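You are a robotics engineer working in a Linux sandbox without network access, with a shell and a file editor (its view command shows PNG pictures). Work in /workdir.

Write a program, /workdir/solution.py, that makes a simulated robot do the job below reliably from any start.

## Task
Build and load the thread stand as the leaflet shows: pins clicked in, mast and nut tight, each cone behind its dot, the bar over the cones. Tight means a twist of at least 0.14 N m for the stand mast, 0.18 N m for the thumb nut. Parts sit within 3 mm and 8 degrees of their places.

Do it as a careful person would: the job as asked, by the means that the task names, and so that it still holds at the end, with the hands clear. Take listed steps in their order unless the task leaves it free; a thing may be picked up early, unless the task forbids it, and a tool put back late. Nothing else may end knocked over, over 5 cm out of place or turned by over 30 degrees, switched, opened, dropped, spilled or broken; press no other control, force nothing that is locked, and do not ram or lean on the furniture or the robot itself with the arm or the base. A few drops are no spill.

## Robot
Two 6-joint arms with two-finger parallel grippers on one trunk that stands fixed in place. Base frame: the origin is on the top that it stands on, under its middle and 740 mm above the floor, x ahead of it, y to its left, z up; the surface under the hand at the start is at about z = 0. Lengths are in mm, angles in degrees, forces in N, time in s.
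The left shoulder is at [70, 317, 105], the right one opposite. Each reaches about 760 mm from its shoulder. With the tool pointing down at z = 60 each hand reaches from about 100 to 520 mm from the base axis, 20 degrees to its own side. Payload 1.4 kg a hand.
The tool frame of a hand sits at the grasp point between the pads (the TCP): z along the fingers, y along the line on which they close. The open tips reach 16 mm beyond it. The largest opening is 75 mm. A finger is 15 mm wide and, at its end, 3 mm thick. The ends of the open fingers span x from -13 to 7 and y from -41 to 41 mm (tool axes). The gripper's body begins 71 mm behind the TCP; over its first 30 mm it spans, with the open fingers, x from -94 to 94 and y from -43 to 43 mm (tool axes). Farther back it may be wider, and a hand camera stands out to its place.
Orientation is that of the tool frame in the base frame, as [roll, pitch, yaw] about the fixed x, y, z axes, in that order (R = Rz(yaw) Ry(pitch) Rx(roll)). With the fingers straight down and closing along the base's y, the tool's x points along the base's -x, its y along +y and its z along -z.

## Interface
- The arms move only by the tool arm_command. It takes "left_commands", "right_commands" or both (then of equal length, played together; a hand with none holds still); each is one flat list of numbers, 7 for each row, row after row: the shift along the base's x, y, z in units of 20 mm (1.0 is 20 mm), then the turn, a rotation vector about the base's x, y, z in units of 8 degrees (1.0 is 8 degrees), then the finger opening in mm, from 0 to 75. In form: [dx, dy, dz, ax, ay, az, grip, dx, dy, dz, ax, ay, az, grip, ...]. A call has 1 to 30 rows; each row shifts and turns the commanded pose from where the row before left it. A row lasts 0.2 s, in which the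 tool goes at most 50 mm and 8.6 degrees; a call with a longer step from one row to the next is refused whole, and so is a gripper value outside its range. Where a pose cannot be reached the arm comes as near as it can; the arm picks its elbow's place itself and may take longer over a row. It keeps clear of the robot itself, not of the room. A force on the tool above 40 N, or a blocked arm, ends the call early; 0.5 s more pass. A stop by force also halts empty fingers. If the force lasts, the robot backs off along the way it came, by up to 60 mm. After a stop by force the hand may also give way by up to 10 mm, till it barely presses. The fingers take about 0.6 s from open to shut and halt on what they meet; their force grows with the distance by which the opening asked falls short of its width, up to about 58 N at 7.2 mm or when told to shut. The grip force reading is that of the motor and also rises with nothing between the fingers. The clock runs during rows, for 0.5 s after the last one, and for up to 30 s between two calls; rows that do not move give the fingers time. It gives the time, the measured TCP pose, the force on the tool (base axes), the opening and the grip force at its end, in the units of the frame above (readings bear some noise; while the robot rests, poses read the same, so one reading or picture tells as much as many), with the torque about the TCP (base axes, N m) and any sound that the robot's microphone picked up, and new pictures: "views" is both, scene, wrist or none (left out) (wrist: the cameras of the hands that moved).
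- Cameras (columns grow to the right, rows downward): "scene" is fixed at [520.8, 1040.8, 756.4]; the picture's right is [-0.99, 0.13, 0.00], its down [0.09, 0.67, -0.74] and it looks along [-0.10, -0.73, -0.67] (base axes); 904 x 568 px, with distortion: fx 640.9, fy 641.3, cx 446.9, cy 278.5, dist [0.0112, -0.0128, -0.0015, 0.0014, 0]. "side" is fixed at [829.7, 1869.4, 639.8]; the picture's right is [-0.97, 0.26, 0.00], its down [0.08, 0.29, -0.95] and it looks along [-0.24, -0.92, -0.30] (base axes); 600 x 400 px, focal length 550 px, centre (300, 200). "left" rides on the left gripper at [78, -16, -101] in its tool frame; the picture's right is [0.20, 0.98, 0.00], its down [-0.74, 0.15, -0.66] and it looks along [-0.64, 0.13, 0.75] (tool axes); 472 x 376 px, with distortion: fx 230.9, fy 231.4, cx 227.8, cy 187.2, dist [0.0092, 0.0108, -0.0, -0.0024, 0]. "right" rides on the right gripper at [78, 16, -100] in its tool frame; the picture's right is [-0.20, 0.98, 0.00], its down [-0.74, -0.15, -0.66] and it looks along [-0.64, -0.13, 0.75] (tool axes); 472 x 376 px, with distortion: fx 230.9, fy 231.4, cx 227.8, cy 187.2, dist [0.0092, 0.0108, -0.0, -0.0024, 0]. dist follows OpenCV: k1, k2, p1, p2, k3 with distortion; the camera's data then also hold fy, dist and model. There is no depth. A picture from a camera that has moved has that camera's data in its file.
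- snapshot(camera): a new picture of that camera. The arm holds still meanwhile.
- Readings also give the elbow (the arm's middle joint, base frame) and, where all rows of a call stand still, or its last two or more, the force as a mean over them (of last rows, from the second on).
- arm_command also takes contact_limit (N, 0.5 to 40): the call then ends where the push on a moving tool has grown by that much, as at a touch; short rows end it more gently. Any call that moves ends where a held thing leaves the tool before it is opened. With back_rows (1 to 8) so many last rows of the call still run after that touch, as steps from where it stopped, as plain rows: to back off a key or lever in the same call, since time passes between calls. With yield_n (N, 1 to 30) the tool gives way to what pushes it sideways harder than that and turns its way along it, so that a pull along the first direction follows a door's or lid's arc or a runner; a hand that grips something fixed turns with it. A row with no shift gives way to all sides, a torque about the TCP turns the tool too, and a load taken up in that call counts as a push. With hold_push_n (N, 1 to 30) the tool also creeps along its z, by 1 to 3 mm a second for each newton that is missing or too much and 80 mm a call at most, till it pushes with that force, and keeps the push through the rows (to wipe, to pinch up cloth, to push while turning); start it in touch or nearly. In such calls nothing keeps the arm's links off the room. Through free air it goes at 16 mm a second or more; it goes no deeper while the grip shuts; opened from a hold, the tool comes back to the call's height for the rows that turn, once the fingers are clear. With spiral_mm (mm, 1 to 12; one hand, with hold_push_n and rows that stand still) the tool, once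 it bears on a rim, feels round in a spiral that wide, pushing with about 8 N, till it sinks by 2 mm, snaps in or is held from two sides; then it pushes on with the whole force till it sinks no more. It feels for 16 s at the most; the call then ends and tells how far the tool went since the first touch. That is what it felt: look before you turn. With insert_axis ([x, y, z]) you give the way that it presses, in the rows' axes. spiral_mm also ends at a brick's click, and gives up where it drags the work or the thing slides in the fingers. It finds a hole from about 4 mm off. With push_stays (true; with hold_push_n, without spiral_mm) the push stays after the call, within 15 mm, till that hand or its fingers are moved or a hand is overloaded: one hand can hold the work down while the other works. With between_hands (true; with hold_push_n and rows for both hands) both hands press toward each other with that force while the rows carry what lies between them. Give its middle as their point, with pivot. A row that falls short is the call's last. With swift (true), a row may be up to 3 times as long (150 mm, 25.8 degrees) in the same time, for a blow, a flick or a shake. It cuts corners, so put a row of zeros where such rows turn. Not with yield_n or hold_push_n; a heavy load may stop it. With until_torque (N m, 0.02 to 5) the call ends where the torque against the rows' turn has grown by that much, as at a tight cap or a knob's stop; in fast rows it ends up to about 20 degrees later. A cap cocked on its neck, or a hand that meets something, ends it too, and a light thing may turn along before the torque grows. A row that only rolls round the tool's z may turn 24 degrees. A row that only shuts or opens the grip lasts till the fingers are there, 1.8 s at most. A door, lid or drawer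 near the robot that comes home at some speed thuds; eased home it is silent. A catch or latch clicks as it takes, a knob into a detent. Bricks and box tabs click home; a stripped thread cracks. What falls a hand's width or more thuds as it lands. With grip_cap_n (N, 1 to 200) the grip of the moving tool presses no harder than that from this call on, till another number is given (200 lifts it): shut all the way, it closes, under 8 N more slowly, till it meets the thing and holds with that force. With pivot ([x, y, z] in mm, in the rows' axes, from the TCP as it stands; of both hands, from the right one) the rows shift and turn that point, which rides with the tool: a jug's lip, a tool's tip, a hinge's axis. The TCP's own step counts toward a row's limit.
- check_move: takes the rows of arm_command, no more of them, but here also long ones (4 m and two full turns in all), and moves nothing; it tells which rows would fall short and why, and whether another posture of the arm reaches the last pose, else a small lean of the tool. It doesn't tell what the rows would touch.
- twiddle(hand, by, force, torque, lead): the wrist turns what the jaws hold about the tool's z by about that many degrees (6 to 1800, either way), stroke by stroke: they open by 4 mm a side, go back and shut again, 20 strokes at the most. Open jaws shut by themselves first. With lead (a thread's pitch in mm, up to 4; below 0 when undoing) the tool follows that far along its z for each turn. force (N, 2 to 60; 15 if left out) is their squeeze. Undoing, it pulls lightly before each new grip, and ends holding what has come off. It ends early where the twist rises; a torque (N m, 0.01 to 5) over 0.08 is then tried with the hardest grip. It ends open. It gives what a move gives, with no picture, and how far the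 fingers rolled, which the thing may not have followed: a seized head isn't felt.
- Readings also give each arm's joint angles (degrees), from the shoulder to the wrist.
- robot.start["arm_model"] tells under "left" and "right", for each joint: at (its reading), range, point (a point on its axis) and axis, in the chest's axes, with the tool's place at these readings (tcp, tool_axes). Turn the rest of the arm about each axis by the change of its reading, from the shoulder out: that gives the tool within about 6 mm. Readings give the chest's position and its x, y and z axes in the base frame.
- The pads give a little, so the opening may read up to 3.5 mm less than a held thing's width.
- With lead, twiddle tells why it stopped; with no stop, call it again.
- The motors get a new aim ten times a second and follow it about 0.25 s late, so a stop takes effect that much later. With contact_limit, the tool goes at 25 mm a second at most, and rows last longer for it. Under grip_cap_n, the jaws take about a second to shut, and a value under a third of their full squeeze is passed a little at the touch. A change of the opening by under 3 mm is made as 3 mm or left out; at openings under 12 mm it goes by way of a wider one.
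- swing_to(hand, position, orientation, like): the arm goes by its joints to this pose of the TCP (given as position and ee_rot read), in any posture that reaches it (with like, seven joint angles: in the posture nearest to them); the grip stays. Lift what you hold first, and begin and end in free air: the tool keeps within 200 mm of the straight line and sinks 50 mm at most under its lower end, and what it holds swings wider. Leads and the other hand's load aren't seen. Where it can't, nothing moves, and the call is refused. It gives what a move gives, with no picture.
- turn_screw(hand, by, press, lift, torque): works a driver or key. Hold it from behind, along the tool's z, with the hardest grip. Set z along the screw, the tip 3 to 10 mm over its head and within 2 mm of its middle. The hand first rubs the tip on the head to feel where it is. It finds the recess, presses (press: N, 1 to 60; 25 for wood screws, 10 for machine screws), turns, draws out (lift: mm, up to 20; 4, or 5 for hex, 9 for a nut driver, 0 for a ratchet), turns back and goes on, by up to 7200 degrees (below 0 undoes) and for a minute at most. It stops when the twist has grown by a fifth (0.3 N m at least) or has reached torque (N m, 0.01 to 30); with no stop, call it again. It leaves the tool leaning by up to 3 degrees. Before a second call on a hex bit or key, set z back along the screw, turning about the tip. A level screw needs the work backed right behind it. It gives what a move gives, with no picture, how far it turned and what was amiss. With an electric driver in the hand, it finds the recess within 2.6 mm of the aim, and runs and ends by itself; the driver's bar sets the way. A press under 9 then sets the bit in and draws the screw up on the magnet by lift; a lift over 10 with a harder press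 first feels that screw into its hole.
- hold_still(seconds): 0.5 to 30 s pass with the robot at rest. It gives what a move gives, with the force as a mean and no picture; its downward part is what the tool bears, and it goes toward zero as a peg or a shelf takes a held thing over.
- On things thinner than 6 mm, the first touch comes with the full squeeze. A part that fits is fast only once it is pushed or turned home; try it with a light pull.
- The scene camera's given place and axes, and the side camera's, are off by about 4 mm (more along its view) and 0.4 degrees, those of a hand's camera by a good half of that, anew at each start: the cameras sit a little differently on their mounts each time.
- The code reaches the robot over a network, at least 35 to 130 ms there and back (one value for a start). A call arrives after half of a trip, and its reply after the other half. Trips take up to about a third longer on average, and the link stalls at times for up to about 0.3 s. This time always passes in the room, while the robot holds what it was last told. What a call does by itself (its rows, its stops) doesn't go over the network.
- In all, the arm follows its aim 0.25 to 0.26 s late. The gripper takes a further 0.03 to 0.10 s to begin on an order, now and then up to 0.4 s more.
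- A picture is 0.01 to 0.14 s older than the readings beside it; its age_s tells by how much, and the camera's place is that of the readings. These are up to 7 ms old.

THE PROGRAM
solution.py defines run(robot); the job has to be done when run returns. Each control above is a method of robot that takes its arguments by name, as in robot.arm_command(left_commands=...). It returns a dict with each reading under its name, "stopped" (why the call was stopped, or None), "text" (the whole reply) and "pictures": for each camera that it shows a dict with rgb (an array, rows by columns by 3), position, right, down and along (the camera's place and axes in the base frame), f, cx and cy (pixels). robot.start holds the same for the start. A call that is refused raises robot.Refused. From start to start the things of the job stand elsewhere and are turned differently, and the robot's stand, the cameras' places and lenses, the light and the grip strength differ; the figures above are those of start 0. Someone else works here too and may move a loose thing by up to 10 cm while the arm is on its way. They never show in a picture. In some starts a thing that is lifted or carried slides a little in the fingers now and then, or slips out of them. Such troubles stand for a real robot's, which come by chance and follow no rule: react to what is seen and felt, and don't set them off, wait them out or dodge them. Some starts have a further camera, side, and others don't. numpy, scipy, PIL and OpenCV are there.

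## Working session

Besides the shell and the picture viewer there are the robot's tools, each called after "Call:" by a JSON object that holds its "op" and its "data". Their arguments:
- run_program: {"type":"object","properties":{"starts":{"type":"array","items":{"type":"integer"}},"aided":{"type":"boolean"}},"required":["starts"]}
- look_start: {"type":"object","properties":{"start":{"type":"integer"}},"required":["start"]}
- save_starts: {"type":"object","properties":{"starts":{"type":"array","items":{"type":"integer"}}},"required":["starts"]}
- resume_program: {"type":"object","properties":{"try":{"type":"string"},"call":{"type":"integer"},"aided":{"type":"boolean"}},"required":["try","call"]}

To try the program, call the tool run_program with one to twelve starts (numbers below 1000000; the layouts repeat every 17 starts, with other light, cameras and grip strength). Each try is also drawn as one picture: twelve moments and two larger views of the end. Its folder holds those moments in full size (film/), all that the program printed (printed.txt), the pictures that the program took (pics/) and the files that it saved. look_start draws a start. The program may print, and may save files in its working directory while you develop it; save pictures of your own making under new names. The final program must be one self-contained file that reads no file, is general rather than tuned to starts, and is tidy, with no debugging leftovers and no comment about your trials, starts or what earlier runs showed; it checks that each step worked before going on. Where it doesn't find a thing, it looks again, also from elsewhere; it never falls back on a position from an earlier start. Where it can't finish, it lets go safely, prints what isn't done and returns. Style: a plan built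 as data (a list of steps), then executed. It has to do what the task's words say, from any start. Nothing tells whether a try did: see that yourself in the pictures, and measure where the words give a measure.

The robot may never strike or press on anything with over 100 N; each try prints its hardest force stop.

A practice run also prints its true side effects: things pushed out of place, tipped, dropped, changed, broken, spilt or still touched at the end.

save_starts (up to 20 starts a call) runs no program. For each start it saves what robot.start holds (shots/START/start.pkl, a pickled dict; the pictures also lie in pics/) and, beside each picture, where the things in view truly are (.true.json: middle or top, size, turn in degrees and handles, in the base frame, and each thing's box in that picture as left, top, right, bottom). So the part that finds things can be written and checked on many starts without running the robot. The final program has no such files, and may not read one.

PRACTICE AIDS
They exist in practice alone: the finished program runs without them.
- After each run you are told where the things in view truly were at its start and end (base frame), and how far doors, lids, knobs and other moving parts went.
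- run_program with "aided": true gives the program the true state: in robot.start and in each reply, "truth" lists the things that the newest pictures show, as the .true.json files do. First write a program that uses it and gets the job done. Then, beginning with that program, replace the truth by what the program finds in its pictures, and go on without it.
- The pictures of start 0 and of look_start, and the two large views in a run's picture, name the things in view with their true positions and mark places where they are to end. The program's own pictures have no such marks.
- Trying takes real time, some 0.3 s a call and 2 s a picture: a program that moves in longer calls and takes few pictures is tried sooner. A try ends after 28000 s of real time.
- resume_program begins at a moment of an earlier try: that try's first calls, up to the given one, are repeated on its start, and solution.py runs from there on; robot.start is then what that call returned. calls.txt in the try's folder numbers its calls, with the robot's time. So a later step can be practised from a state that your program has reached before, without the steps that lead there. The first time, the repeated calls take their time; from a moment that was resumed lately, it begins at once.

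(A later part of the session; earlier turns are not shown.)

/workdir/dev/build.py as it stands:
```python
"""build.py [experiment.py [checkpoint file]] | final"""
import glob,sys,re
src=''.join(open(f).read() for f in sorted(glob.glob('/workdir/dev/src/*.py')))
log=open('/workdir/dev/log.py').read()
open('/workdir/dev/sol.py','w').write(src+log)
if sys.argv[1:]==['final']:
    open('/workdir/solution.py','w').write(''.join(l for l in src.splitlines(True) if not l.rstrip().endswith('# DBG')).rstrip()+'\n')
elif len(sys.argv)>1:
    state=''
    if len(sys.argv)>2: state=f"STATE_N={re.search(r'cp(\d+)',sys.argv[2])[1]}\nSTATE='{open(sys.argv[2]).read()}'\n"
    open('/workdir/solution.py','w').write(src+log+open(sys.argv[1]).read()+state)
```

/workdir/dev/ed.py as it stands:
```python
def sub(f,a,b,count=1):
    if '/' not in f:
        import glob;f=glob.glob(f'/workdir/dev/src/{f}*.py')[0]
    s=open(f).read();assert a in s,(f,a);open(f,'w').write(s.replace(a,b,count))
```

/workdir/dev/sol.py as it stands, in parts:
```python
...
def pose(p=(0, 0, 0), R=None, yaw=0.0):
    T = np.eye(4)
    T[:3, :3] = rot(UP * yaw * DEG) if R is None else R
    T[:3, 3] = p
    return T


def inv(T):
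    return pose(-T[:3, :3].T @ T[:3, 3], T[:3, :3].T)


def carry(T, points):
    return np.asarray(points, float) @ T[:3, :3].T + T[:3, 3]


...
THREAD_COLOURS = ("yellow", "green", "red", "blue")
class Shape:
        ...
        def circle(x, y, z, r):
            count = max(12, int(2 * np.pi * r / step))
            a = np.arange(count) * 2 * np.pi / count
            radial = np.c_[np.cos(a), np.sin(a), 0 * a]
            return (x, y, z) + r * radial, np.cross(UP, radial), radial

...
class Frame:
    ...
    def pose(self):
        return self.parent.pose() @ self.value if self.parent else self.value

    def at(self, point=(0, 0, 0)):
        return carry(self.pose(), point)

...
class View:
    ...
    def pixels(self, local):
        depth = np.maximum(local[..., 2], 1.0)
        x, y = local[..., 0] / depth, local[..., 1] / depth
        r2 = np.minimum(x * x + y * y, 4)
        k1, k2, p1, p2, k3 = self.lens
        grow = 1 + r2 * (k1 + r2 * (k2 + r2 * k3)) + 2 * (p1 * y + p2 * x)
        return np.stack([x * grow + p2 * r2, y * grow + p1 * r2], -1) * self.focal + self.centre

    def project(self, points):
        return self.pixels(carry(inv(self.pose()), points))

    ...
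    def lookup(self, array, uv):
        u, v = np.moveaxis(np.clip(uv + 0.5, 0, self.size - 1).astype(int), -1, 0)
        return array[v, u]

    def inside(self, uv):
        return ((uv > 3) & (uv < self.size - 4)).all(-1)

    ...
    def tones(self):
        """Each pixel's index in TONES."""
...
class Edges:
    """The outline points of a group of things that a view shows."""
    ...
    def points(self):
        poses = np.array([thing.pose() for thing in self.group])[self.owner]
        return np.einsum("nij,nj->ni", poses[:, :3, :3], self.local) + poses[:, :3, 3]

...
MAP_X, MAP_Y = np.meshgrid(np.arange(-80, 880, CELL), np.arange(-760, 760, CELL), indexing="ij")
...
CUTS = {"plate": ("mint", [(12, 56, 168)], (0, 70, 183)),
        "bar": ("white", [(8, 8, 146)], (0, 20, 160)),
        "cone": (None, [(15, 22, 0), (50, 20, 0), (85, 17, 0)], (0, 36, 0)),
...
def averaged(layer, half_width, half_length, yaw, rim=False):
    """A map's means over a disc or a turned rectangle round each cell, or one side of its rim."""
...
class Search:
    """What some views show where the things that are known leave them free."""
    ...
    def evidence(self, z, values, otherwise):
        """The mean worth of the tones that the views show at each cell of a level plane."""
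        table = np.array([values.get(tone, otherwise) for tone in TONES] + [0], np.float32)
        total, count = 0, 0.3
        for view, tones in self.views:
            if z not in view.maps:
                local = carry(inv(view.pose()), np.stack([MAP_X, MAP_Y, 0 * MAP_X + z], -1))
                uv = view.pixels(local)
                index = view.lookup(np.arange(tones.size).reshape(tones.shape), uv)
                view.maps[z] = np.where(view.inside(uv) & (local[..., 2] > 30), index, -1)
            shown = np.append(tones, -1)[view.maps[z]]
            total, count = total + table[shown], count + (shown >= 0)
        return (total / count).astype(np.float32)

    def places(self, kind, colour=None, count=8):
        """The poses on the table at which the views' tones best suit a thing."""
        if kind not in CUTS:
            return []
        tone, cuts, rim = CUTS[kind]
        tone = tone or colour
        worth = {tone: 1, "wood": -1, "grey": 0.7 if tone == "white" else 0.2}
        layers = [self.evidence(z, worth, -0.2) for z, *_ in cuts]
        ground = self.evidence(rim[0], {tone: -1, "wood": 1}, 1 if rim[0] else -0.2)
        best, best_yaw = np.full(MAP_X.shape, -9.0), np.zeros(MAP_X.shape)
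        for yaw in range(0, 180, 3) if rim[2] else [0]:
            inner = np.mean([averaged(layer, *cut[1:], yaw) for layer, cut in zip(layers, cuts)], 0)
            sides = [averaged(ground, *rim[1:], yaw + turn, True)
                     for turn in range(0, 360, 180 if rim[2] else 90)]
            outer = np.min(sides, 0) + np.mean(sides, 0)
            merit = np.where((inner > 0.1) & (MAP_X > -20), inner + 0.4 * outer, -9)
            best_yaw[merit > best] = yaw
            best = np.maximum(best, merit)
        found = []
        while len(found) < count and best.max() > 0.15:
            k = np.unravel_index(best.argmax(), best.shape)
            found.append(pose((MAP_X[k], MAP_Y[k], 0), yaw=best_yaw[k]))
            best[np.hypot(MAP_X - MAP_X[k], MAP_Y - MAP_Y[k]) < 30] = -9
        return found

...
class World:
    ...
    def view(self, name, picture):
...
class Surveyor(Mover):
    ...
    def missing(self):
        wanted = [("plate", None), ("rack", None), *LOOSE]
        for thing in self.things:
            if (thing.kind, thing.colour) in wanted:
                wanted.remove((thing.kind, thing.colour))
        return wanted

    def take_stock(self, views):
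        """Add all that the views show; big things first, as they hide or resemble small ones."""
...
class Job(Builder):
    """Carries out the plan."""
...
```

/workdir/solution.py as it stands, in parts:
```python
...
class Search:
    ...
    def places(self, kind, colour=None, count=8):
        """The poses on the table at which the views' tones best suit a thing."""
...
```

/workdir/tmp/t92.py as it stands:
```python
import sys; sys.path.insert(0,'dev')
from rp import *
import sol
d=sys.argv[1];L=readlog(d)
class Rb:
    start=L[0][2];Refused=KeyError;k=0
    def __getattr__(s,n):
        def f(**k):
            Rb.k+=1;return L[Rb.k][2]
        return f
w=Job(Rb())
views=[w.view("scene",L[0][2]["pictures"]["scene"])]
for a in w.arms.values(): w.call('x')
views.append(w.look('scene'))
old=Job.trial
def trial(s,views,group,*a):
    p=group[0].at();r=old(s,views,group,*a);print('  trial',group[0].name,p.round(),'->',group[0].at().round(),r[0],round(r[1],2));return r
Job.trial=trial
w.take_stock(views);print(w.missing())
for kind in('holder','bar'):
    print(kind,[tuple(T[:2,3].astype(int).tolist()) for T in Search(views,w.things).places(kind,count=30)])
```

View /workdir/tmp/tone105.png

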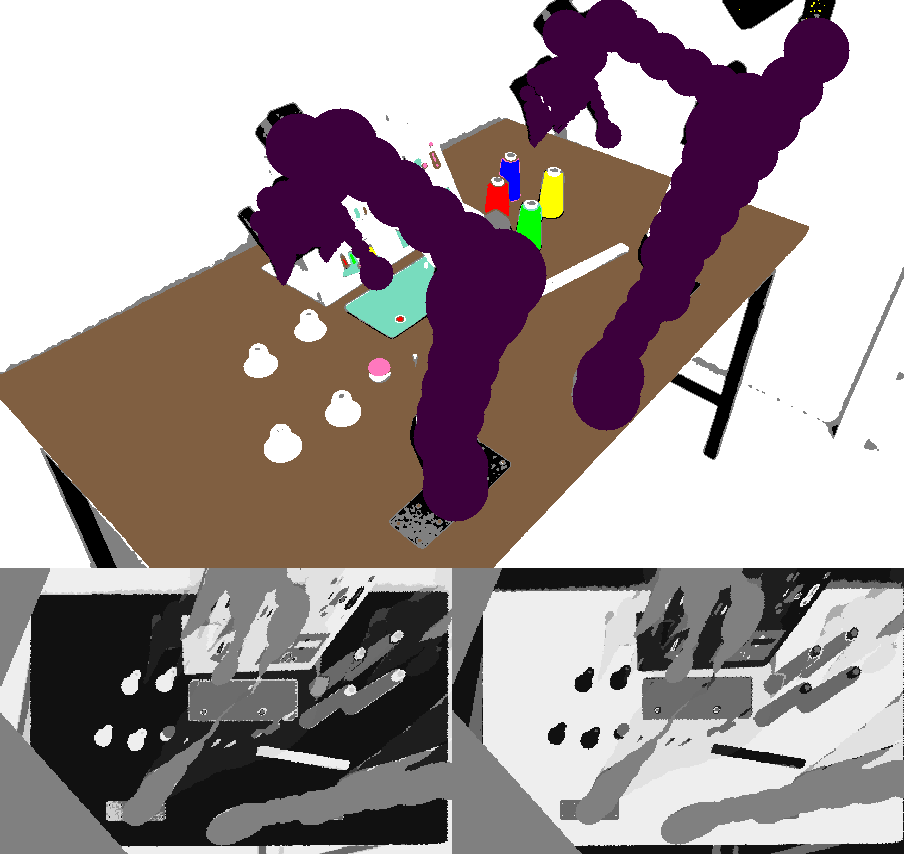

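```bash
cd /workdir && cat >> tmp/t92.py <<'EOF'
import cv2
pal=np.array([[128,95,65],[128,128,128],[255,255,255],[0,0,0],[120,220,190],[255,120,190],[255,0,0],[0,255,0],[0,0,255],[255,255,0],[60,0,60]],np.uint8)
s=Search(views,w.things)
im=pal[s.views[1][1]]
lay=s.evidence(8,{"white":1,"wood":-1,"grey":.7},-.2); gr=s.evidence(0,{"white":-1,"wood":1},-.2)
def g(a): return cv2.resize(np.dstack([(a*127+128).clip(0,255).astype(np.uint8)[::-1,::-1]]*3),(452,286),interpolation=cv2.INTER_NEAREST)
cv2.imwrite('tmp/tone105.png',np.vstack([im,np.hstack([g(lay),g(gr)])])[...,::-1])
print(lay[120,:8],gr[120,:8])
EOF
OMP_NUM_THREADS=1 python3 tmp/t92.py runs/035_start105
```

```text
  trial plate [444. -64.   0.] -> [427. -47.   0.] 397 0.9
  trial plate [444. -64.   0.] -> [444. -64.   0.] 386 0.22
  trial plate [444. -32.   0.] -> [428. -46.   0.] 393 0.9
  trial plate [444. -32.   0.] -> [444. -32.   0.] 410 0.24
  trial leaflet [ 622. -101.  136.] -> [599. -66. 137.] 221 0.99
  trial leaflet [ 623. -161.  136.] -> [ 605. -133.  136.] 210 0.49
  trial leaflet [622. -41. 136.] -> [602. -60. 137.] 210 0.99
  trial rack [227.  96.   0.] -> [228.  98.  -0.] 350 0.79
  trial holder [312. 408.   0.] -> [308. 410.  -0.] 96 0.94
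  trial holder [296. 300.   0.] -> [293. 302.  -0.] 90 0.97
  trial holder [484. 320.   0.] -> [480. 322.  -0.] 88 0.9
  trial holder [ 576. -760.    0.] -> [ 576. -760.    0.] 70 0.07
  trial holder [ 540. -760.    0.] -> [ 540. -760.    0.] 72 0.07
  trial holder [496. 204.   0.] -> [489. 205.  -0.] 83 0.94
  trial yellow cone [ 472. -296.    0.] -> [ 471. -303.   -0.] 81 0.88
  trial green cone [ 324. -236.    0.] -> [ 349. -256.    0.] 95 0.54
  trial green cone [ 348. -256.    0.] -> [ 361. -272.    0.] 98 0.96
  trial red cone [ 512. -408.    0.] -> [ 520. -409.    0.] 56 0.96
  trial blue cone [ 396. -408.    0.] -> [ 407. -416.    0.] 94 1.0
  trial bar [ 500. -744.    0.] -> [ 500. -744.    0.] 190 0.04
  trial bar [ 536. -756.    0.] -> [ 536. -756.    0.] 200 0.06
  trial bar [ 452. -744.    0.] -> [ 452. -744.    0.] 179 0.02
  trial bar [ 568. -756.    0.] -> [ 568. -756.    0.] 195 0.02
  trial bar [ 644. -748.    0.] -> [ 644. -748.    0.] 164 0.11
  trial bar [ 416. -744.    0.] -> [ 416. -744.    0.] 169 0.01
  trial bar [ 596. -744.    0.] -> [ 596. -744.    0.] 197 0.06
  trial bar [ 384. -744.    0.] -> [ 384. -744.    0.] 151 0.0
  trial nut [ 52. 220.   0.] -> [ 52. 220.   0.] 52 0.06
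  trial nut [ 780. -640.    0.] -> [ 780. -640.    0.] 56 0.34
  trial nut [452. 668.   0.] -> [452. 668.   0.] 58 0.24
  trial nut [  32. -364.    0.] -> [  32. -364.    0.] 42 0.19
  trial nut [ 616. -744.    0.] -> [ 616. -744.    0.] 57 0.26
  trial nut [412. 672.   0.] -> [412. 672.   0.] 60 0.25
  trial nut [344. 688.   0.] -> [344. 688.   0.] 60 0.13
  trial cushion [316. 200.   0.] -> [313. 202.  -0.] 66 0.85
  trial cushion [764. 304.   0.] -> [764. 304.   0.] 66 0.23
  trial cushion [764. 264.   0.] -> [764. 264.   0.] 64 0.23
  trial cushion [ 588. -716.    0.] -> [ 588. -716.    0.] 54 0.11
  trial cushion [764. 368.   0.] -> [764. 368.   0.] 66 0.29
  trial cushion [ 768. -596.    0.] -> [ 768. -596.    0.] 53 0.19
  trial cushion [764. 168.   0.] -> [764. 168.   0.] 59 0.22
  trial cushion [ 768. -556.    0.] -> [ 768. -556.    0.] 58 0.19
[('bar', None), ('nut', None)]
holder [(576, -760), (540, -760), (640, -760), (512, -748), (608, -760), (764, -760), (560, -732), (444, -760), (388, -760), (528, -720), (496, -720), (424, -716), (772, -716), (672, -760), (60, -716), (320, -760), (592, -732), (4, -716), (416, -748), (456, -724), (816, -528), (352, -760), (628, -732), (68, 380), (704, -760), (376, -720), (792, -592), (792, -652), (344, -720), (796, -556)]
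bar [(500, -744), (536, -756), (452, -744), (568, -756), (644, -748), (416, -744), (608, -756), (384, -744), (780, -756), (784, -724), (792, -676), (356, -760), (672, -760), (700, -748), (792, -644), (240, -268), (328, -744), (788, 320), (788, 288), (804, -616), (792, 248), (248, -236), (788, 352), (732, -740), (800, 464), (788, 384), (252, -204), (588, -732), (788, 416), (300, -760)]
[0.77 0.77 0.77 0.77 0.77 0.77 0.77 0.77] [-0.15  0.77  0.77  0.77  0.77  0.77  0.77  0.77]
```

View /workdir/tmp/tone105.png

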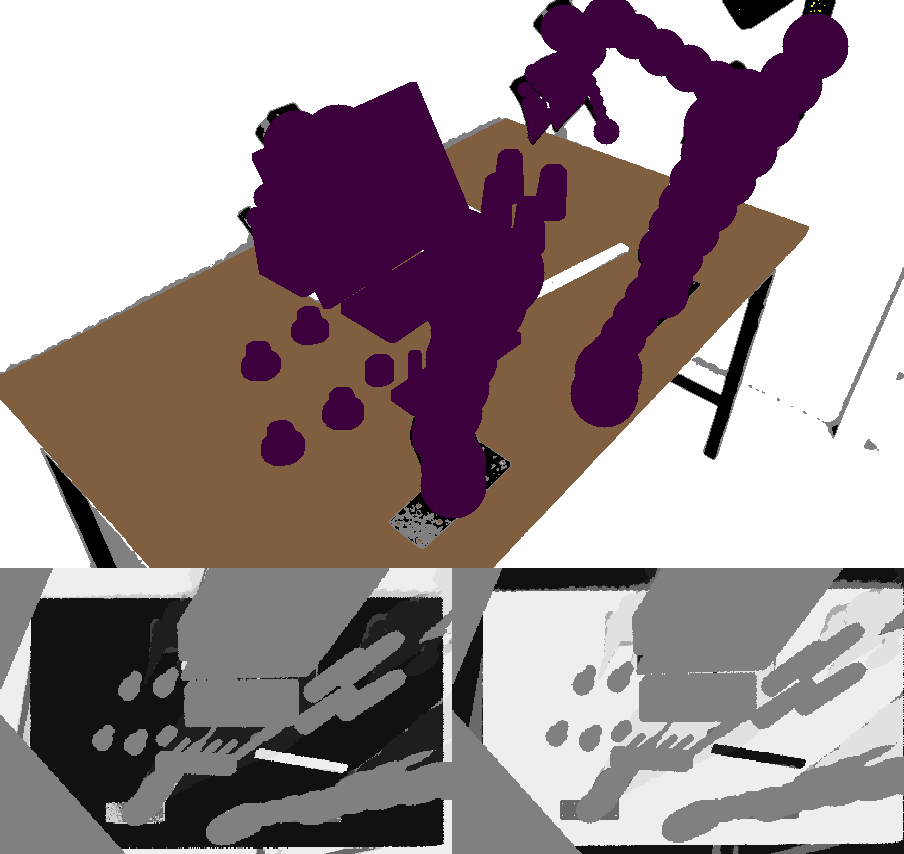

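```bash
cd /workdir && cp -r dev/src bak/src_035 && cat > tmp/t94.py <<'EOF'
import sys; sys.path.insert(0,'dev')
from rp import *
import sol, pickle, json, glob, time
tot={}
def job(n):
    st=pickle.load(open(f'shots/{n}/start.pkl','rb'))
    tr=json.load(open(f'shots/{n}/pics/000_scene.true.json'))['things']
    class Rb:
        start=st;Refused=KeyError
    w=Job(Rb())
    views=[w.view("scene",st["pictures"]["scene"])]
    cnt={}
    old=w.trial
    def trial(views,group,*a):
        cnt[group[0].kind]=cnt.get(group[0].kind,0)+1
        return old(views,group,*a)
    w.trial=trial
    t=time.time();w.take_stock(views);t=time.time()-t
    bad=[]
    for th in w.things:
        if th.kind in('holder','cone','bar','nut','cushion'):
            d=min([np.hypot(*(np.array(x.get('centre',x.get('top'))[:2])-th.at()[:2])) for x in tr if th.kind in x['name']] or [999])
            if d>30: bad.append((th.name,round(d)))
    return n,[k if c is None else c for k,c in w.missing()],bad,{k:v for k,v in cnt.items() if k in('holder','cone','bar','nut','cushion')},round(t,1)
if __name__=='__main__':
    from multiprocessing import Pool
    ns=sorted(int(x.split('/')[1]) for x in glob.glob('shots/*'))
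    with Pool(2) as p:
        R=p.map(job,ns)
    pickle.dump(R,open(sys.argv[1],'wb'))
    from collections import Counter
    print(Counter(k for r in R for k in r[1])); print([(r[0],r[2]) for r in R if r[2]]); print(sum((Counter(r[3]) for r in R),Counter()), np.mean([r[4] for r in R]))
EOF
time OMP_NUM_THREADS=1 python3 tmp/t94.py tmp/rank_a.pkl
```

```text
Counter({'holder': 52, 'red': 18, 'cushion': 17, 'nut': 14, 'bar': 7, 'yellow': 5, 'green': 4, 'blue': 3, 'rack': 2, 'plate': 1})
[(25, [('holder', 301), ('holder', 564)])]
Counter({'holder': 501, 'cone': 296, 'cushion': 156, 'nut': 131, 'bar': 125}) 2.8280701754385964
real	1m31.424s
user	2m41.017s
sys	0m1.710s
```

Call:
{"op": "save_starts", "data": {"starts": [105,220,221,222,223,224,225,226,227,228,229,230,231,232,233,234,235,236,237,238]}}

```text
shots/105: start.pkl, pics/000_scene.true.json, pics/000_right.true.json, pics/000_left.true.json, pics/000_side.true.json
shots/220: start.pkl, pics/000_scene.true.json, pics/000_right.true.json, pics/000_left.true.json, pics/000_side.true.json
shots/221: start.pkl, pics/000_scene.true.json, pics/000_right.true.json, pics/000_left.true.json, pics/000_side.true.json
shots/222: start.pkl, pics/000_scene.true.json, pics/000_right.true.json, pics/000_left.true.json, pics/000_side.true.json
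shots/223: start.pkl, pics/000_scene.true.json, pics/000_right.true.json, pics/000_left.true.json, pics/000_side.true.json
shots/224: start.pkl, pics/000_scene.true.json, pics/000_right.true.json, pics/000_left.true.json, pics/000_side.true.json
shots/225: start.pkl, pics/000_scene.true.json, pics/000_right.true.json, pics/000_left.true.json, pics/000_side.true.json
shots/226: start.pkl, pics/000_scene.true.json, pics/000_right.true.json, pics/000_left.true.json, pics/000_side.true.json
shots/227: start.pkl, pics/000_scene.true.json, pics/000_right.true.json, pics/000_left.true.json, pics/000_side.true.json
shots/228: start.pkl, pics/000_scene.true.json, pics/000_right.true.json, pics/000_left.true.json, pics/000_side.true.json
shots/229: start.pkl, pics/000_scene.true.json, pics/000_right.true.json, pics/000_left.true.json, pics/000_side.true.json
shots/230: start.pkl, pics/000_scene.true.json, pics/000_right.true.json, pics/000_left.true.json, pics/000_side.true.json
shots/231: start.pkl, pics/000_scene.true.json, pics/000_right.true.json, pics/000_left.true.json, pics/000_side.true.json
shots/232: start.pkl, pics/000_scene.true.json, pics/000_right.true.json, pics/000_left.true.json, pics/000_side.true.json
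shots/233: start.pkl, pics/000_scene.true.json, pics/000_right.true.json, pics/000_left.true.json, pics/000_side.true.json
shots/234: start.pkl, pics/000_scene.true.json, pics/000_right.true.json, pics/000_left.true.json, pics/000_side.true.json
shots/235: start.pkl, pics/000_scene.true.json, pics/000_right.true.json, pics/000_left.true.json, pics/000_side.true.json
shots/236: start.pkl, pics/000_scene.true.json, pics/000_right.true.json, pics/000_left.true.json, pics/000_side.true.json
shots/237: start.pkl, pics/000_scene.true.json, pics/000_right.true.json, pics/000_left.true.json, pics/000_side.true.json
shots/238: start.pkl, pics/000_scene.true.json, pics/000_right.true.json, pics/000_left.true.json, pics/000_side.true.json
```

```bash
cd /workdir && OMP_NUM_THREADS=1 python3 tmp/t94.py tmp/rank_a.pkl && cat > tmp/ed95.py <<'EOF'
import sys; sys.path.insert(0,'dev')
from ed import sub
sub('45','''            if z not in view.maps:
                local = carry(inv(view.pose()), np.stack([MAP_X, MAP_Y, 0 * MAP_X + z], -1))
                uv = view.pixels(local)
                index = view.lookup(np.arange(tones.size).reshape(tones.shape), uv)
                view.maps[z] = np.where(view.inside(uv) & (local[..., 2] > 30), index, -1)
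            shown = np.append(tones, -1)[view.maps[z]]
''','''            local = carry(inv(view.pose()), np.stack([MAP_X, MAP_Y, 0 * MAP_X + z], -1))
            uv = view.pixels(local)
            shown = np.where(view.inside(uv) & (local[..., 2] > 30), view.lookup(tones, uv), -1)
''')
sub('45','''"bar": ("white", [(8, 8, 146)], (0, 20, 160)),''','''"bar": ("white", [(8, 8, 146), (1, 8, 146)], (4, 20, 160)),''')
sub('45','''1 if rim[0] else -0.2)''','''1 if kind == "mast" else -0.2)''')
sub('45','''            inner = np.mean([averaged(layer, *cut[1:], yaw) for layer, cut in zip(layers, cuts)], 0)
''','''            inner = [averaged(layer, *cut[1:], yaw) for layer, cut in zip(layers, cuts)]
''')
sub('45','''            outer = np.min(sides, 0) + np.mean(sides, 0)
            merit = np.where((inner > 0.1) & (MAP_X > -20), inner + 0.4 * outer, -9)
''','''            inner, outer = ((np.min(parts, 0) + np.mean(parts, 0)) / 2 for parts in (inner, sides))
            merit = np.where((inner > 0.05) & (MAP_X > -20), inner + 0.8 * outer, -9)
''')
EOF
python3 tmp/ed95.py && python3 dev/build.py && OMP_NUM_THREADS=1 python3 tmp/t94.py tmp/rank_b.pkl; OMP_NUM_THREADS=1 python3 tmp/t92.py runs/035_start105
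```

```text
Counter({'holder': 80, 'red': 28, 'cushion': 22, 'nut': 21, 'bar': 11, 'yellow': 10, 'green': 8, 'blue': 6, 'rack': 5, 'plate': 2})
[(25, [('holder', 301), ('holder', 564)])]
Counter({'holder': 644, 'cone': 393, 'cushion': 193, 'nut': 176, 'bar': 162}) 3.0077922077922077
Counter({'holder': 77, 'red': 27, 'cushion': 22, 'nut': 21, 'yellow': 10, 'bar': 8, 'green': 8, 'blue': 6, 'rack': 5, 'plate': 2})
[(25, [('holder', 301)])]
Counter({'holder': 624, 'cone': 339, 'cushion': 197, 'nut': 175, 'bar': 135}) 3.466233766233766
  trial plate [444. -64.   0.] -> [427. -47.   0.] 397 0.9
  trial plate [444. -64.   0.] -> [444. -64.   0.] 386 0.22
  trial plate [444. -32.   0.] -> [428. -46.   0.] 393 0.9
  trial plate [444. -32.   0.] -> [444. -32.   0.] 410 0.24
  trial leaflet [ 622. -101.  136.] -> [599. -66. 137.] 221 0.99
  trial leaflet [ 623. -161.  136.] -> [ 605. -133.  136.] 210 0.49
  trial leaflet [622. -41. 136.] -> [602. -60. 137.] 210 0.99
  trial rack [227.  96.   0.] -> [228.  98.  -0.] 350 0.79
  trial holder [312. 408.   0.] -> [308. 410.  -0.] 96 0.94
  trial holder [296. 304.   0.] -> [293. 302.  -0.] 90 0.97
  trial holder [488. 320.   0.] -> [480. 322.  -0.] 88 0.9
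  trial holder [492. 208.   0.] -> [489. 205.  -0.] 83 0.94
  trial yellow cone [ 472. -300.    0.] -> [ 471. -303.   -0.] 82 0.87
  trial green cone [ 360. -264.    0.] -> [ 362. -272.   -0.] 98 0.96
  trial red cone [ 512. -408.    0.] -> [ 521. -408.    0.] 56 0.96
  trial blue cone [ 396. -408.    0.] -> [ 407. -416.    0.] 94 1.0
  trial bar [ 236. -260.    0.] -> [ 235. -254.    0.] 242 1.0
  trial nut [ 52. 224.   0.] -> [ 52. 224.   0.] 50 0.14
  trial nut [428. 672.   0.] -> [428. 672.   0.] 60 0.18
  trial nut [460. 668.   0.] -> [460. 668.   0.] 58 0.19
  trial nut [396. 676.   0.] -> [396. 676.   0.] 60 0.13
  trial nut [340. 688.   0.] -> [340. 688.   0.] 60 0.15
  trial nut [  36. -368.    0.] -> [  36. -368.    0.] 30 0.3
  trial nut [312. -96.   0.] -> [308. -96.  -0.] 20 0.95
  trial cushion [316. 196.   0.] -> [313. 202.  -0.] 66 0.82
  trial cushion [ 592. -712.    0.] -> [ 592. -712.    0.] 53 0.23
  trial cushion [296. 220.   0.] -> [312. 203.  -0.] 66 0.82
  trial cushion [ 764. -560.    0.] -> [ 764. -560.    0.] 56 0.21
  trial cushion [ 768. -592.    0.] -> [ 768. -592.    0.] 54 0.24
  trial cushion [764. 304.   0.] -> [764. 304.   0.] 66 0.18
  trial cushion [764. 264.   0.] -> [764. 264.   0.] 64 0.22
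  trial cushion [ 768. -520.    0.] -> [ 768. -520.    0.] 62 0.18
[('nut', None)]
holder [(64, 380), (608, 676), (808, 588), (580, 688), (820, -544), (640, 672), (584, -760), (808, -516), (548, 692), (80, -760), (664, -760), (380, 716), (764, -760), (256, -760), (844, -564), (36, 368), (316, 672), (812, 408), (812, 484), (812, 548), (812, 200), (812, 316), (812, 516), (812, 452), (812, 240), (812, 272), (812, 348), (812, -588), (520, 704), (532, -760)]
bar [(528, 716), (560, 704), (572, 676), (540, 680), (504, 692), (800, 472), (604, 672), (500, 732), (544, -756), (460, -756), (380, -756), (500, -752), (636, 668), (800, 504), (472, 700), (800, 440), (480, 756), (400, 756), (576, -756), (800, 408), (428, -756), (348, -756), (668, 664), (804, 376), (800, 536), (592, 700), (804, 328), (804, 288), (804, 240), (440, 704)]
[0.77 0.77 0.77 0.77 0.77 0.77 0.77 0.77] [-0.77 -0.77 -0.77 -0.77 -0.77  0.77  0.77  0.77]
```

```bash
cd /workdir && cat > tmp/t95.py <<'EOF'
import sys; sys.path.insert(0,'dev')
from rp import *
import sol, pickle, json, cv2
n=sys.argv[1]
st=pickle.load(open(f'shots/{n}/start.pkl','rb'))
tr=json.load(open(f'shots/{n}/pics/000_scene.true.json'))['things']
class Rb:
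    start=st;Refused=KeyError
w=Job(Rb())
views=[w.view("scene",st["pictures"]["scene"])]
old=Job.trial
def trial(s,views,group,*a):
    p=group[0].at();r=old(s,views,group,*a)
    if r[1]>.5:print('  trial',group[0].name,p.round(),'->',group[0].at().round(),r[0],round(r[1],2))
    return r
Job.trial=trial
w.take_stock(views)
for x in tr: print(x['name'],x.get('centre'))
im=cv2.resize(st["pictures"]["scene"]["rgb"],None,fx=2,fy=2,interpolation=cv2.INTER_CUBIC)
e=Edges(views[0],[t for t in w.things if t.plainness],w.things)
for u in views[0].project(e.points()): cv2.circle(im,tuple((2*u+1).astype(int).tolist()),1,(255,0,255),-1)
cv2.imwrite('tmp/ov95.png',im[150:1050,250:1500,::-1])
EOF
OMP_NUM_THREADS=1 python3 tmp/t95.py 25
```

```text
  trial plate [412.  12.   0.] -> [419.   5.  -0.] 238 0.88
  trial leaflet [614. -50. 136.] -> [590. -91. 136.] 129 0.98
  trial leaflet [ 614. -110.  136.] -> [588. -99. 136.] 131 0.98
  trial leaflet [614.  10. 136.] -> [593.   6. 136.] 110 0.68
  trial rack [166.  59.   0.] -> [168.  51.  -0.] 355 0.84
  trial holder [332. 336.   0.] -> [331. 337.  -0.] 35 1.0
  trial holder [412. 448.   0.] -> [410. 445.  -0.] 35 1.0
  trial holder [ 248. -352.    0.] -> [ 242. -344.   -0.] 36 0.61
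  trial holder [ 240. -160.    0.] -> [ 236. -152.   -0.] 31 0.68
  trial holder [ 248. -352.    0.] -> [ 242. -344.   -0.] 36 0.61
  trial yellow cone [ 436. -220.    0.] -> [ 449. -234.   -0.] 45 0.93
  trial green cone [ 332. -212.    0.] -> [ 342. -222.   -0.] 46 0.96
  trial blue cone [ 332. -340.    0.] -> [ 343. -348.   -0.] 43 0.95
  trial bar [ 252. -228.    0.] -> [ 249. -230.   -0.] 99 0.99
  trial nut [300. -20.   0.] -> [301. -17.   0.] 26 1.0
  trial cushion [444. 288.   0.] -> [437. 288.  -0.] 23 0.96
  trial cushion [ 444. -332.    0.] -> [ 460. -357.    0.] 18 0.61
  trial cushion [416. 300.   0.] -> [436. 288.   0.] 23 0.96
  trial cushion [ 480. -396.    0.] -> [ 478. -381.   -0.] 15 0.87
cone holder [274.0, 147.0, 20.0]
overlock cone [452.0, -244.0, 54.0]
cone holder [413.0, 436.0, 20.0]
overlock cone [345.0, -233.0, 54.0]
cone holder [591.0, 161.0, 20.0]
overlock cone [480.0, -376.0, 54.0]
cone holder [334.0, 328.0, 20.0]
overlock cone [347.0, -360.0, 54.0]
guide bar [252.0, -241.0, 5.0]
pin cushion [440.0, 278.0, 17.0]
spool pin [187.0, 140.0, 51.0]
spool pin [179.0, 93.0, 51.0]
spool pin [171.0, 46.0, 51.0]
spool pin [163.0, -2.0, 51.0]
stand mast [153.0, -57.0, 103.0]
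thumb nut [304.0, -27.0, 9.0]
```

View /workdir/tmp/ov95.png

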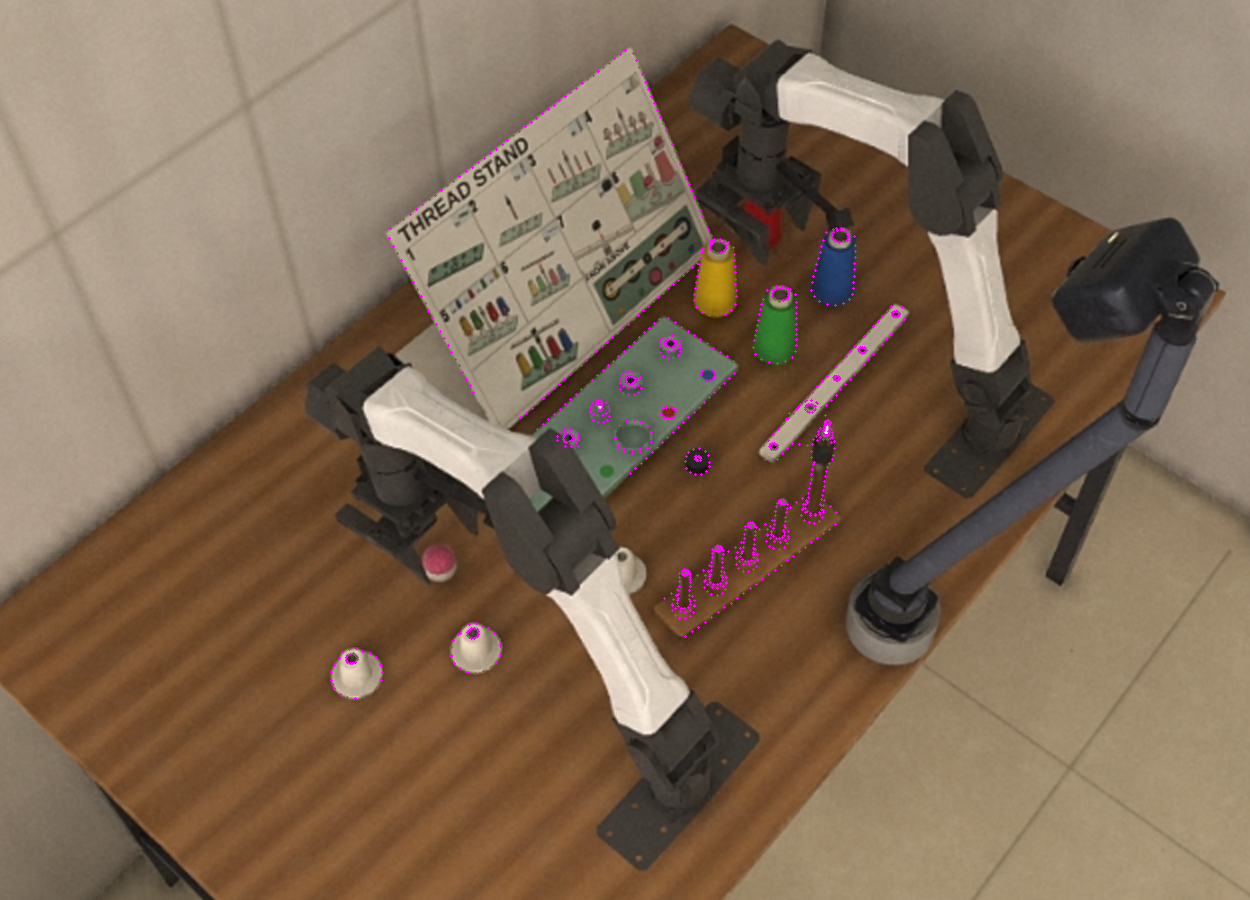

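```bash
cd /workdir && grep -n "LOOSE\|\.maps" dev/src/*.py && cat > tmp/ed96.py <<'EOF'
import sys; sys.path.insert(0,'dev')
from ed import sub
sub('50','''LOOSE = [("holder", None)] * 4 + [("cone", c) for c in THREAD_COLOURS] \\
    + [("bar", None), ("nut", None), ("cushion", None)]''','''LOOSE = [("bar", None)] + [("cone", c) for c in THREAD_COLOURS] + [("holder", None)] * 4 \\
    + [("nut", None), ("cushion", None)]''')
sub('40','''self.labels, self.maps, self.support = None, {}, {}''','''self.labels, self.slopes, self.support = None, None, {}''')
sub('40','''        if "edges" not in self.maps:''','''        if self.slopes is None:''')
sub('40','''self.maps["edges"] = cv2''','''self.slopes = cv2''')
sub('40','''return self.maps["edges"]''','''return self.slopes''')
EOF
python3 tmp/ed96.py && python3 dev/build.py && OMP_NUM_THREADS=1 python3 tmp/t94.py tmp/rank_c.pkl; python3 - <<'EOF'
import pickle
a,c=[pickle.load(open(f'/workdir/tmp/rank_{k}.pkl','rb')) for k in 'ac']
for x,y in zip(a,c):
    if sorted(x[1])!=sorted(y[1]) or 'rack' in y[1]: print(x[0],x[1],y[1])
EOF
```

```text
dev/src/40_vision.py:27:        self.labels, self.maps, self.support = None, {}, {}
dev/src/40_vision.py:111:        if "edges" not in self.maps:
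dev/src/40_vision.py:117:            self.maps["edges"] = cv2.GaussianBlur(slope.clip(0, 0.5), (0, 0), 1)
dev/src/40_vision.py:118:        return self.maps["edges"]
dev/src/50_world.py:3:LOOSE = [("holder", None)] * 4 + [("cone", c) for c in THREAD_COLOURS] \
dev/src/65_survey.py:11:        wanted = [("plate", None), ("rack", None), *LOOSE]
Counter({'holder': 77, 'red': 27, 'nut': 22, 'cushion': 22, 'yellow': 12, 'bar': 8, 'green': 8, 'blue': 6, 'rack': 5, 'plate': 2})
[]
Counter({'holder': 597, 'cone': 344, 'cushion': 193, 'nut': 181, 'bar': 143}) 3.4792207792207788
6 ['yellow', 'bar', 'nut'] ['yellow', 'nut']
10 ['holder', 'red', 'cushion'] ['red', 'cushion']
15 ['holder', 'holder', 'holder', 'bar', 'nut'] ['nut']
25 ['red', 'cushion'] ['red', 'holder', 'holder', 'cushion']
29 ['plate', 'rack', 'holder', 'holder', 'holder', 'holder', 'yellow', 'green', 'red', 'blue', 'bar', 'nut', 'cushion'] ['plate', 'rack', 'bar', 'yellow', 'green', 'red', 'blue', 'holder', 'holder', 'holder', 'holder', 'nut', 'cushion']
32 ['rack', 'holder', 'holder', 'holder', 'holder', 'yellow', 'green', 'red', 'blue', 'bar', 'nut', 'cushion'] ['rack', 'bar', 'yellow', 'green', 'red', 'blue', 'holder', 'holder', 'holder', 'holder', 'nut', 'cushion']
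211 ['holder', 'holder', 'holder', 'bar'] ['holder', 'holder', 'holder']
220 ['plate', 'rack', 'holder', 'holder', 'holder', 'holder', 'yellow', 'green', 'red', 'blue', 'bar', 'nut', 'cushion'] ['plate', 'rack', 'bar', 'yellow', 'green', 'red', 'blue', 'holder', 'holder', 'holder', 'holder', 'nut', 'cushion']
224 ['holder', 'red', 'nut', 'cushion'] ['yellow', 'red', 'holder', 'nut', 'cushion']
226 [] ['yellow']
227 ['yellow', 'green'] ['yellow', 'green', 'nut']
228 ['holder', 'holder', 'holder', 'red'] ['holder', 'holder', 'holder']
233 ['rack', 'holder', 'holder', 'holder', 'holder', 'yellow', 'green', 'red', 'blue', 'bar', 'nut', 'cushion'] ['rack', 'bar', 'yellow', 'green', 'red', 'blue', 'holder', 'holder', 'holder', 'holder', 'nut', 'cushion']
234 ['rack', 'holder', 'holder', 'holder', 'holder', 'yellow', 'green', 'red', 'blue', 'bar', 'nut', 'cushion'] ['rack', 'bar', 'yellow', 'green', 'red', 'blue', 'holder', 'holder', 'holder', 'holder', 'nut', 'cushion']
235 ['holder', 'holder', 'holder', 'bar'] ['bar', 'holder', 'holder']
```

```bash
cd /workdir && sed -i 's/if r\[1\]>.5:print/if r[1]>.5 or "yellow" in group[0].name:print/' tmp/t95.py; for n in 224 227 226; do OMP_NUM_THREADS=1 python3 tmp/t95.py $n | grep -v "leaflet\|spool"; done
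```

```text
  trial plate [428. -48.   0.] -> [428. -48.  -0.] 283 0.92
  trial rack [230.  99.   0.] -> [228.  98.  -0.] 329 0.86
  trial bar [ 236. -252.    0.] -> [ 235. -255.   -0.] 134 1.0
  trial yellow cone [ 460. -284.    0.] -> [ 471. -306.   -0.] 24 0.96
  trial yellow cone [ 480. -308.    0.] -> [ 472. -306.   -0.] 24 0.96
  trial yellow cone [ 496. -336.    0.] -> [ 472. -307.   -0.] 24 0.96
  trial yellow cone [ 40. 376.   0.] -> [ 40. 376.   0.] 61 0.05
  trial green cone [ 356. -260.    0.] -> [ 361. -274.   -0.] 54 1.0
  trial blue cone [ 396. -404.    0.] -> [ 407. -418.    0.] 37 1.0
  trial holder [300. 300.   0.] -> [294. 301.  -0.] 45 0.98
  trial holder [312. 408.   0.] -> [309. 410.  -0.] 46 1.0
  trial holder [480. 320.   0.] -> [482. 320.  -0.] 42 1.0
  trial holder [484. 220.   0.] -> [492. 203.   0.] 16 1.0
cone holder [305.0, 410.0, 20.0]
overlock cone [466.0, -304.0, 54.0]
cone holder [290.0, 301.0, 20.0]
overlock cone [357.0, -273.0, 54.0]
cone holder [477.0, 321.0, 20.0]
overlock cone [515.0, -409.0, 54.0]
cone holder [486.0, 204.0, 20.0]
overlock cone [403.0, -417.0, 54.0]
guide bar [231.0, -255.0, 5.0]
pin cushion [310.0, 201.0, 17.0]
stand mast [218.0, -2.0, 103.0]
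stand base [420.0, -50.0, 21.0]
  trial plate [436.  12.   0.] -> [429.  -4.  -0.] 243 0.91
  trial rack [174.  55.   0.] -> [173.  56.  -0.] 413 0.9
  trial bar [ 264. -236.    0.] -> [ 261. -234.   -0.] 94 0.98
  trial yellow cone [ 552. -248.    0.] -> [ 552. -248.    0.] 15 0.13
  trial yellow cone [ 516. -272.    0.] -> [ 516. -272.    0.] 22 0.05
  trial yellow cone [ 72. 688.   0.] -> [ 72. 688.   0.] 33 0.15
  trial yellow cone [ 380. -736.    0.] -> [ 380. -736.    0.] 63 0.0
  trial yellow cone [ 416. -736.    0.] -> [ 416. -736.    0.] 63 0.02
  trial yellow cone [ 448. -736.    0.] -> [ 448. -736.    0.] 62 0.0
  trial yellow cone [ 480. -736.    0.] -> [ 480. -736.    0.] 57 0.0
  trial green cone [ 336. -252.    0.] -> [ 348. -236.    0.] 22 0.91
  trial red cone [ 572. -376.    0.] -> [ 585. -370.   -0.] 56 0.98
  trial blue cone [ 388. -396.    0.] -> [ 399. -390.    0.] 62 1.0
  trial holder [332. 436.   0.] -> [328. 430.  -0.] 42 0.86
  trial holder [528. 308.   0.] -> [526. 305.  -0.] 41 0.9
  trial holder [428. 284.   0.] -> [427. 280.  -0.] 42 0.86
  trial holder [456. 388.   0.] -> [460. 389.  -0.] 41 0.85
  trial nut [ 324. -104.    0.] -> [ 319. -109.   -0.] 24 1.0
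  trial cushion [232. 284.   0.] -> [242. 297.   0.] 34 0.97
cone holder [419.0, 292.0, 20.0]
overlock cone [546.0, -251.0, 54.0]
cone holder [451.0, 402.0, 20.0]
overlock cone [344.0, -224.0, 54.0]
cone holder [518.0, 318.0, 20.0]
overlock cone [581.0, -357.0, 54.0]
cone holder [318.0, 442.0, 20.0]
overlock cone [396.0, -378.0, 54.0]
guide bar [257.0, -223.0, 5.0]
pin cushion [236.0, 309.0, 17.0]
stand mast [185.0, -32.0, 103.0]
thumb nut [315.0, -97.0, 9.0]
  trial plate [ 416. -100.    0.] -> [424. -94.  -0.] 206 0.95
  trial rack [278.  88.   0.] -> [282.  92.  -0.] 388 0.87
  trial bar [ 232. -336.    0.] -> [ 230. -330.   -0.] 97 0.98
  trial yellow cone [ 544. -340.    0.] -> [ 544. -340.    0.] 42 0.17
  trial green cone [ 372. -356.    0.] -> [ 384. -353.    0.] 58 1.0
  trial red cone [ 440. -496.    0.] -> [ 456. -494.    0.] 59 0.95
  trial blue cone [ 320. -460.    0.] -> [ 335. -460.    0.] 59 1.0
  trial holder [168. -80.   0.] -> [166. -81.  -0.] 40 0.98
  trial holder [424. 200.   0.] -> [420. 196.  -0.] 40 0.98
  trial holder [368. 300.   0.] -> [369. 297.  -0.] 41 0.93
  trial holder [220. 356.   0.] -> [216. 358.  -0.] 39 0.92
  trial nut [ 264. -104.    0.] -> [ 261. -102.    0.] 26 1.0
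  trial cushion [208. 104.   0.] -> [204. 100.   0.] 35 0.91
cone holder [169.0, -78.0, 20.0]
overlock cone [569.0, -320.0, 54.0]
cone holder [218.0, 361.0, 20.0]
overlock cone [388.0, -347.0, 54.0]
cone holder [422.0, 201.0, 20.0]
overlock cone [460.0, -487.0, 54.0]
cone holder [371.0, 302.0, 20.0]
overlock cone [339.0, -455.0, 54.0]
guide bar [233.0, -324.0, 5.0]
pin cushion [206.0, 103.0, 17.0]
stand mast [273.0, -3.0, 103.0]
thumb nut [265.0, -98.0, 9.0]
```

View /workdir/tmp/ov95.png

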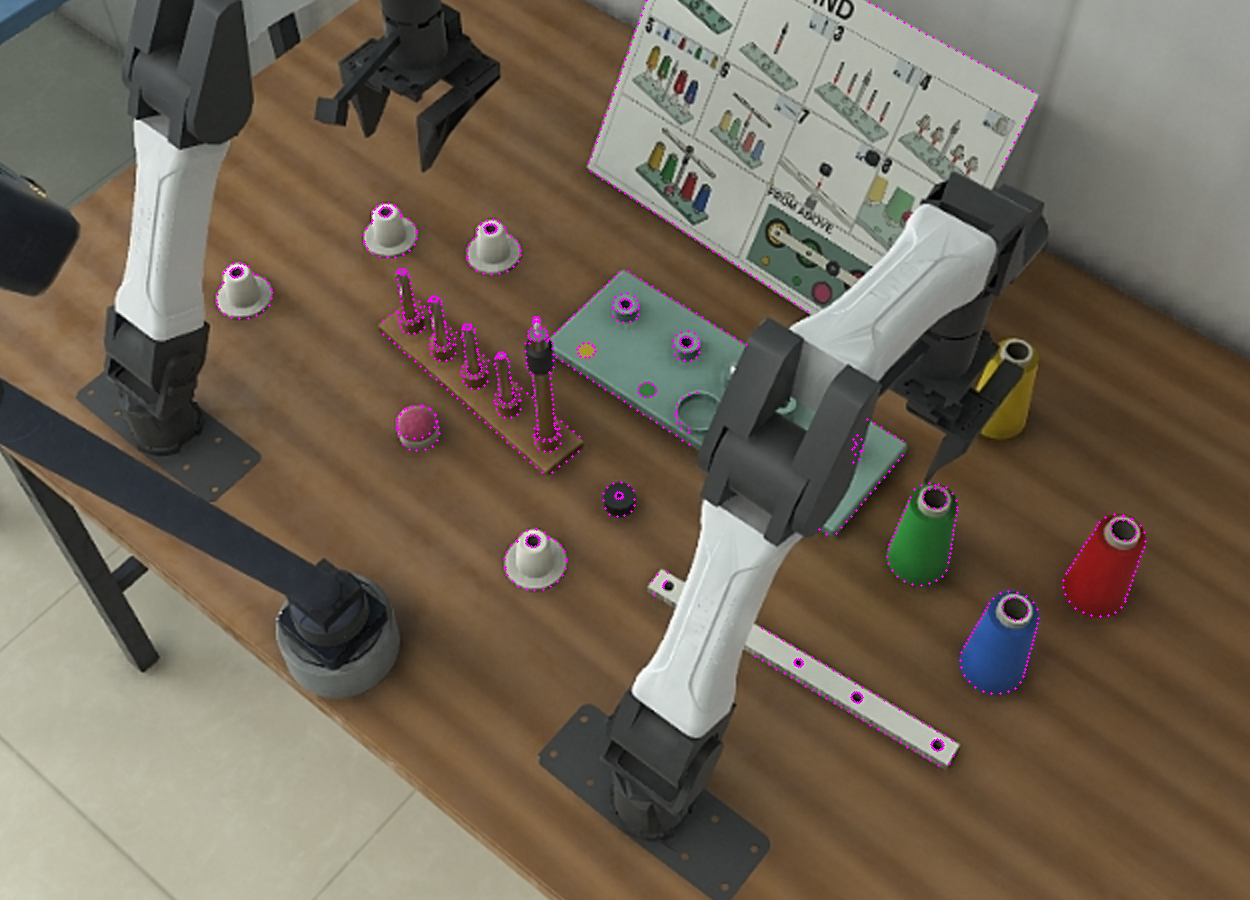

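```bash
cd /workdir && cat > tmp/ed97.py <<'EOF'
import sys; sys.path.insert(0,'dev')
from ed import sub
sub('45','''def places(self, kind, colour=None, count=8):''','''def places(self, kind, colour, count):''')
sub('45','''self.places("mast", count=4)''','''self.places("mast", None, 4)''')
sub('50','''search.places(thing.kind, thing.colour)''','''search.places(thing.kind, thing.colour, 6 + len(views))''')
EOF
python3 tmp/ed97.py && cat tmp/e30.py && python3 dev/build.py && python3 dev/build.py tmp/e30.py && python3 dev/lint.py solution.py
```

```text
import traceback
def run(robot):
    r=Log(robot);w=r.w=Job(r)
    try:
        w.survey()
    except Exception as e:
        note('FAIL',traceback.format_exc());print('FAIL',repr(e))
    for t in w.things: note('THING',t.name,t.at(),bearing(t.pose()[:3,0]))
    note('DOTS',w.dots); w.look('scene')
undefined STATE_N 2685
undefined STATE 2685
```

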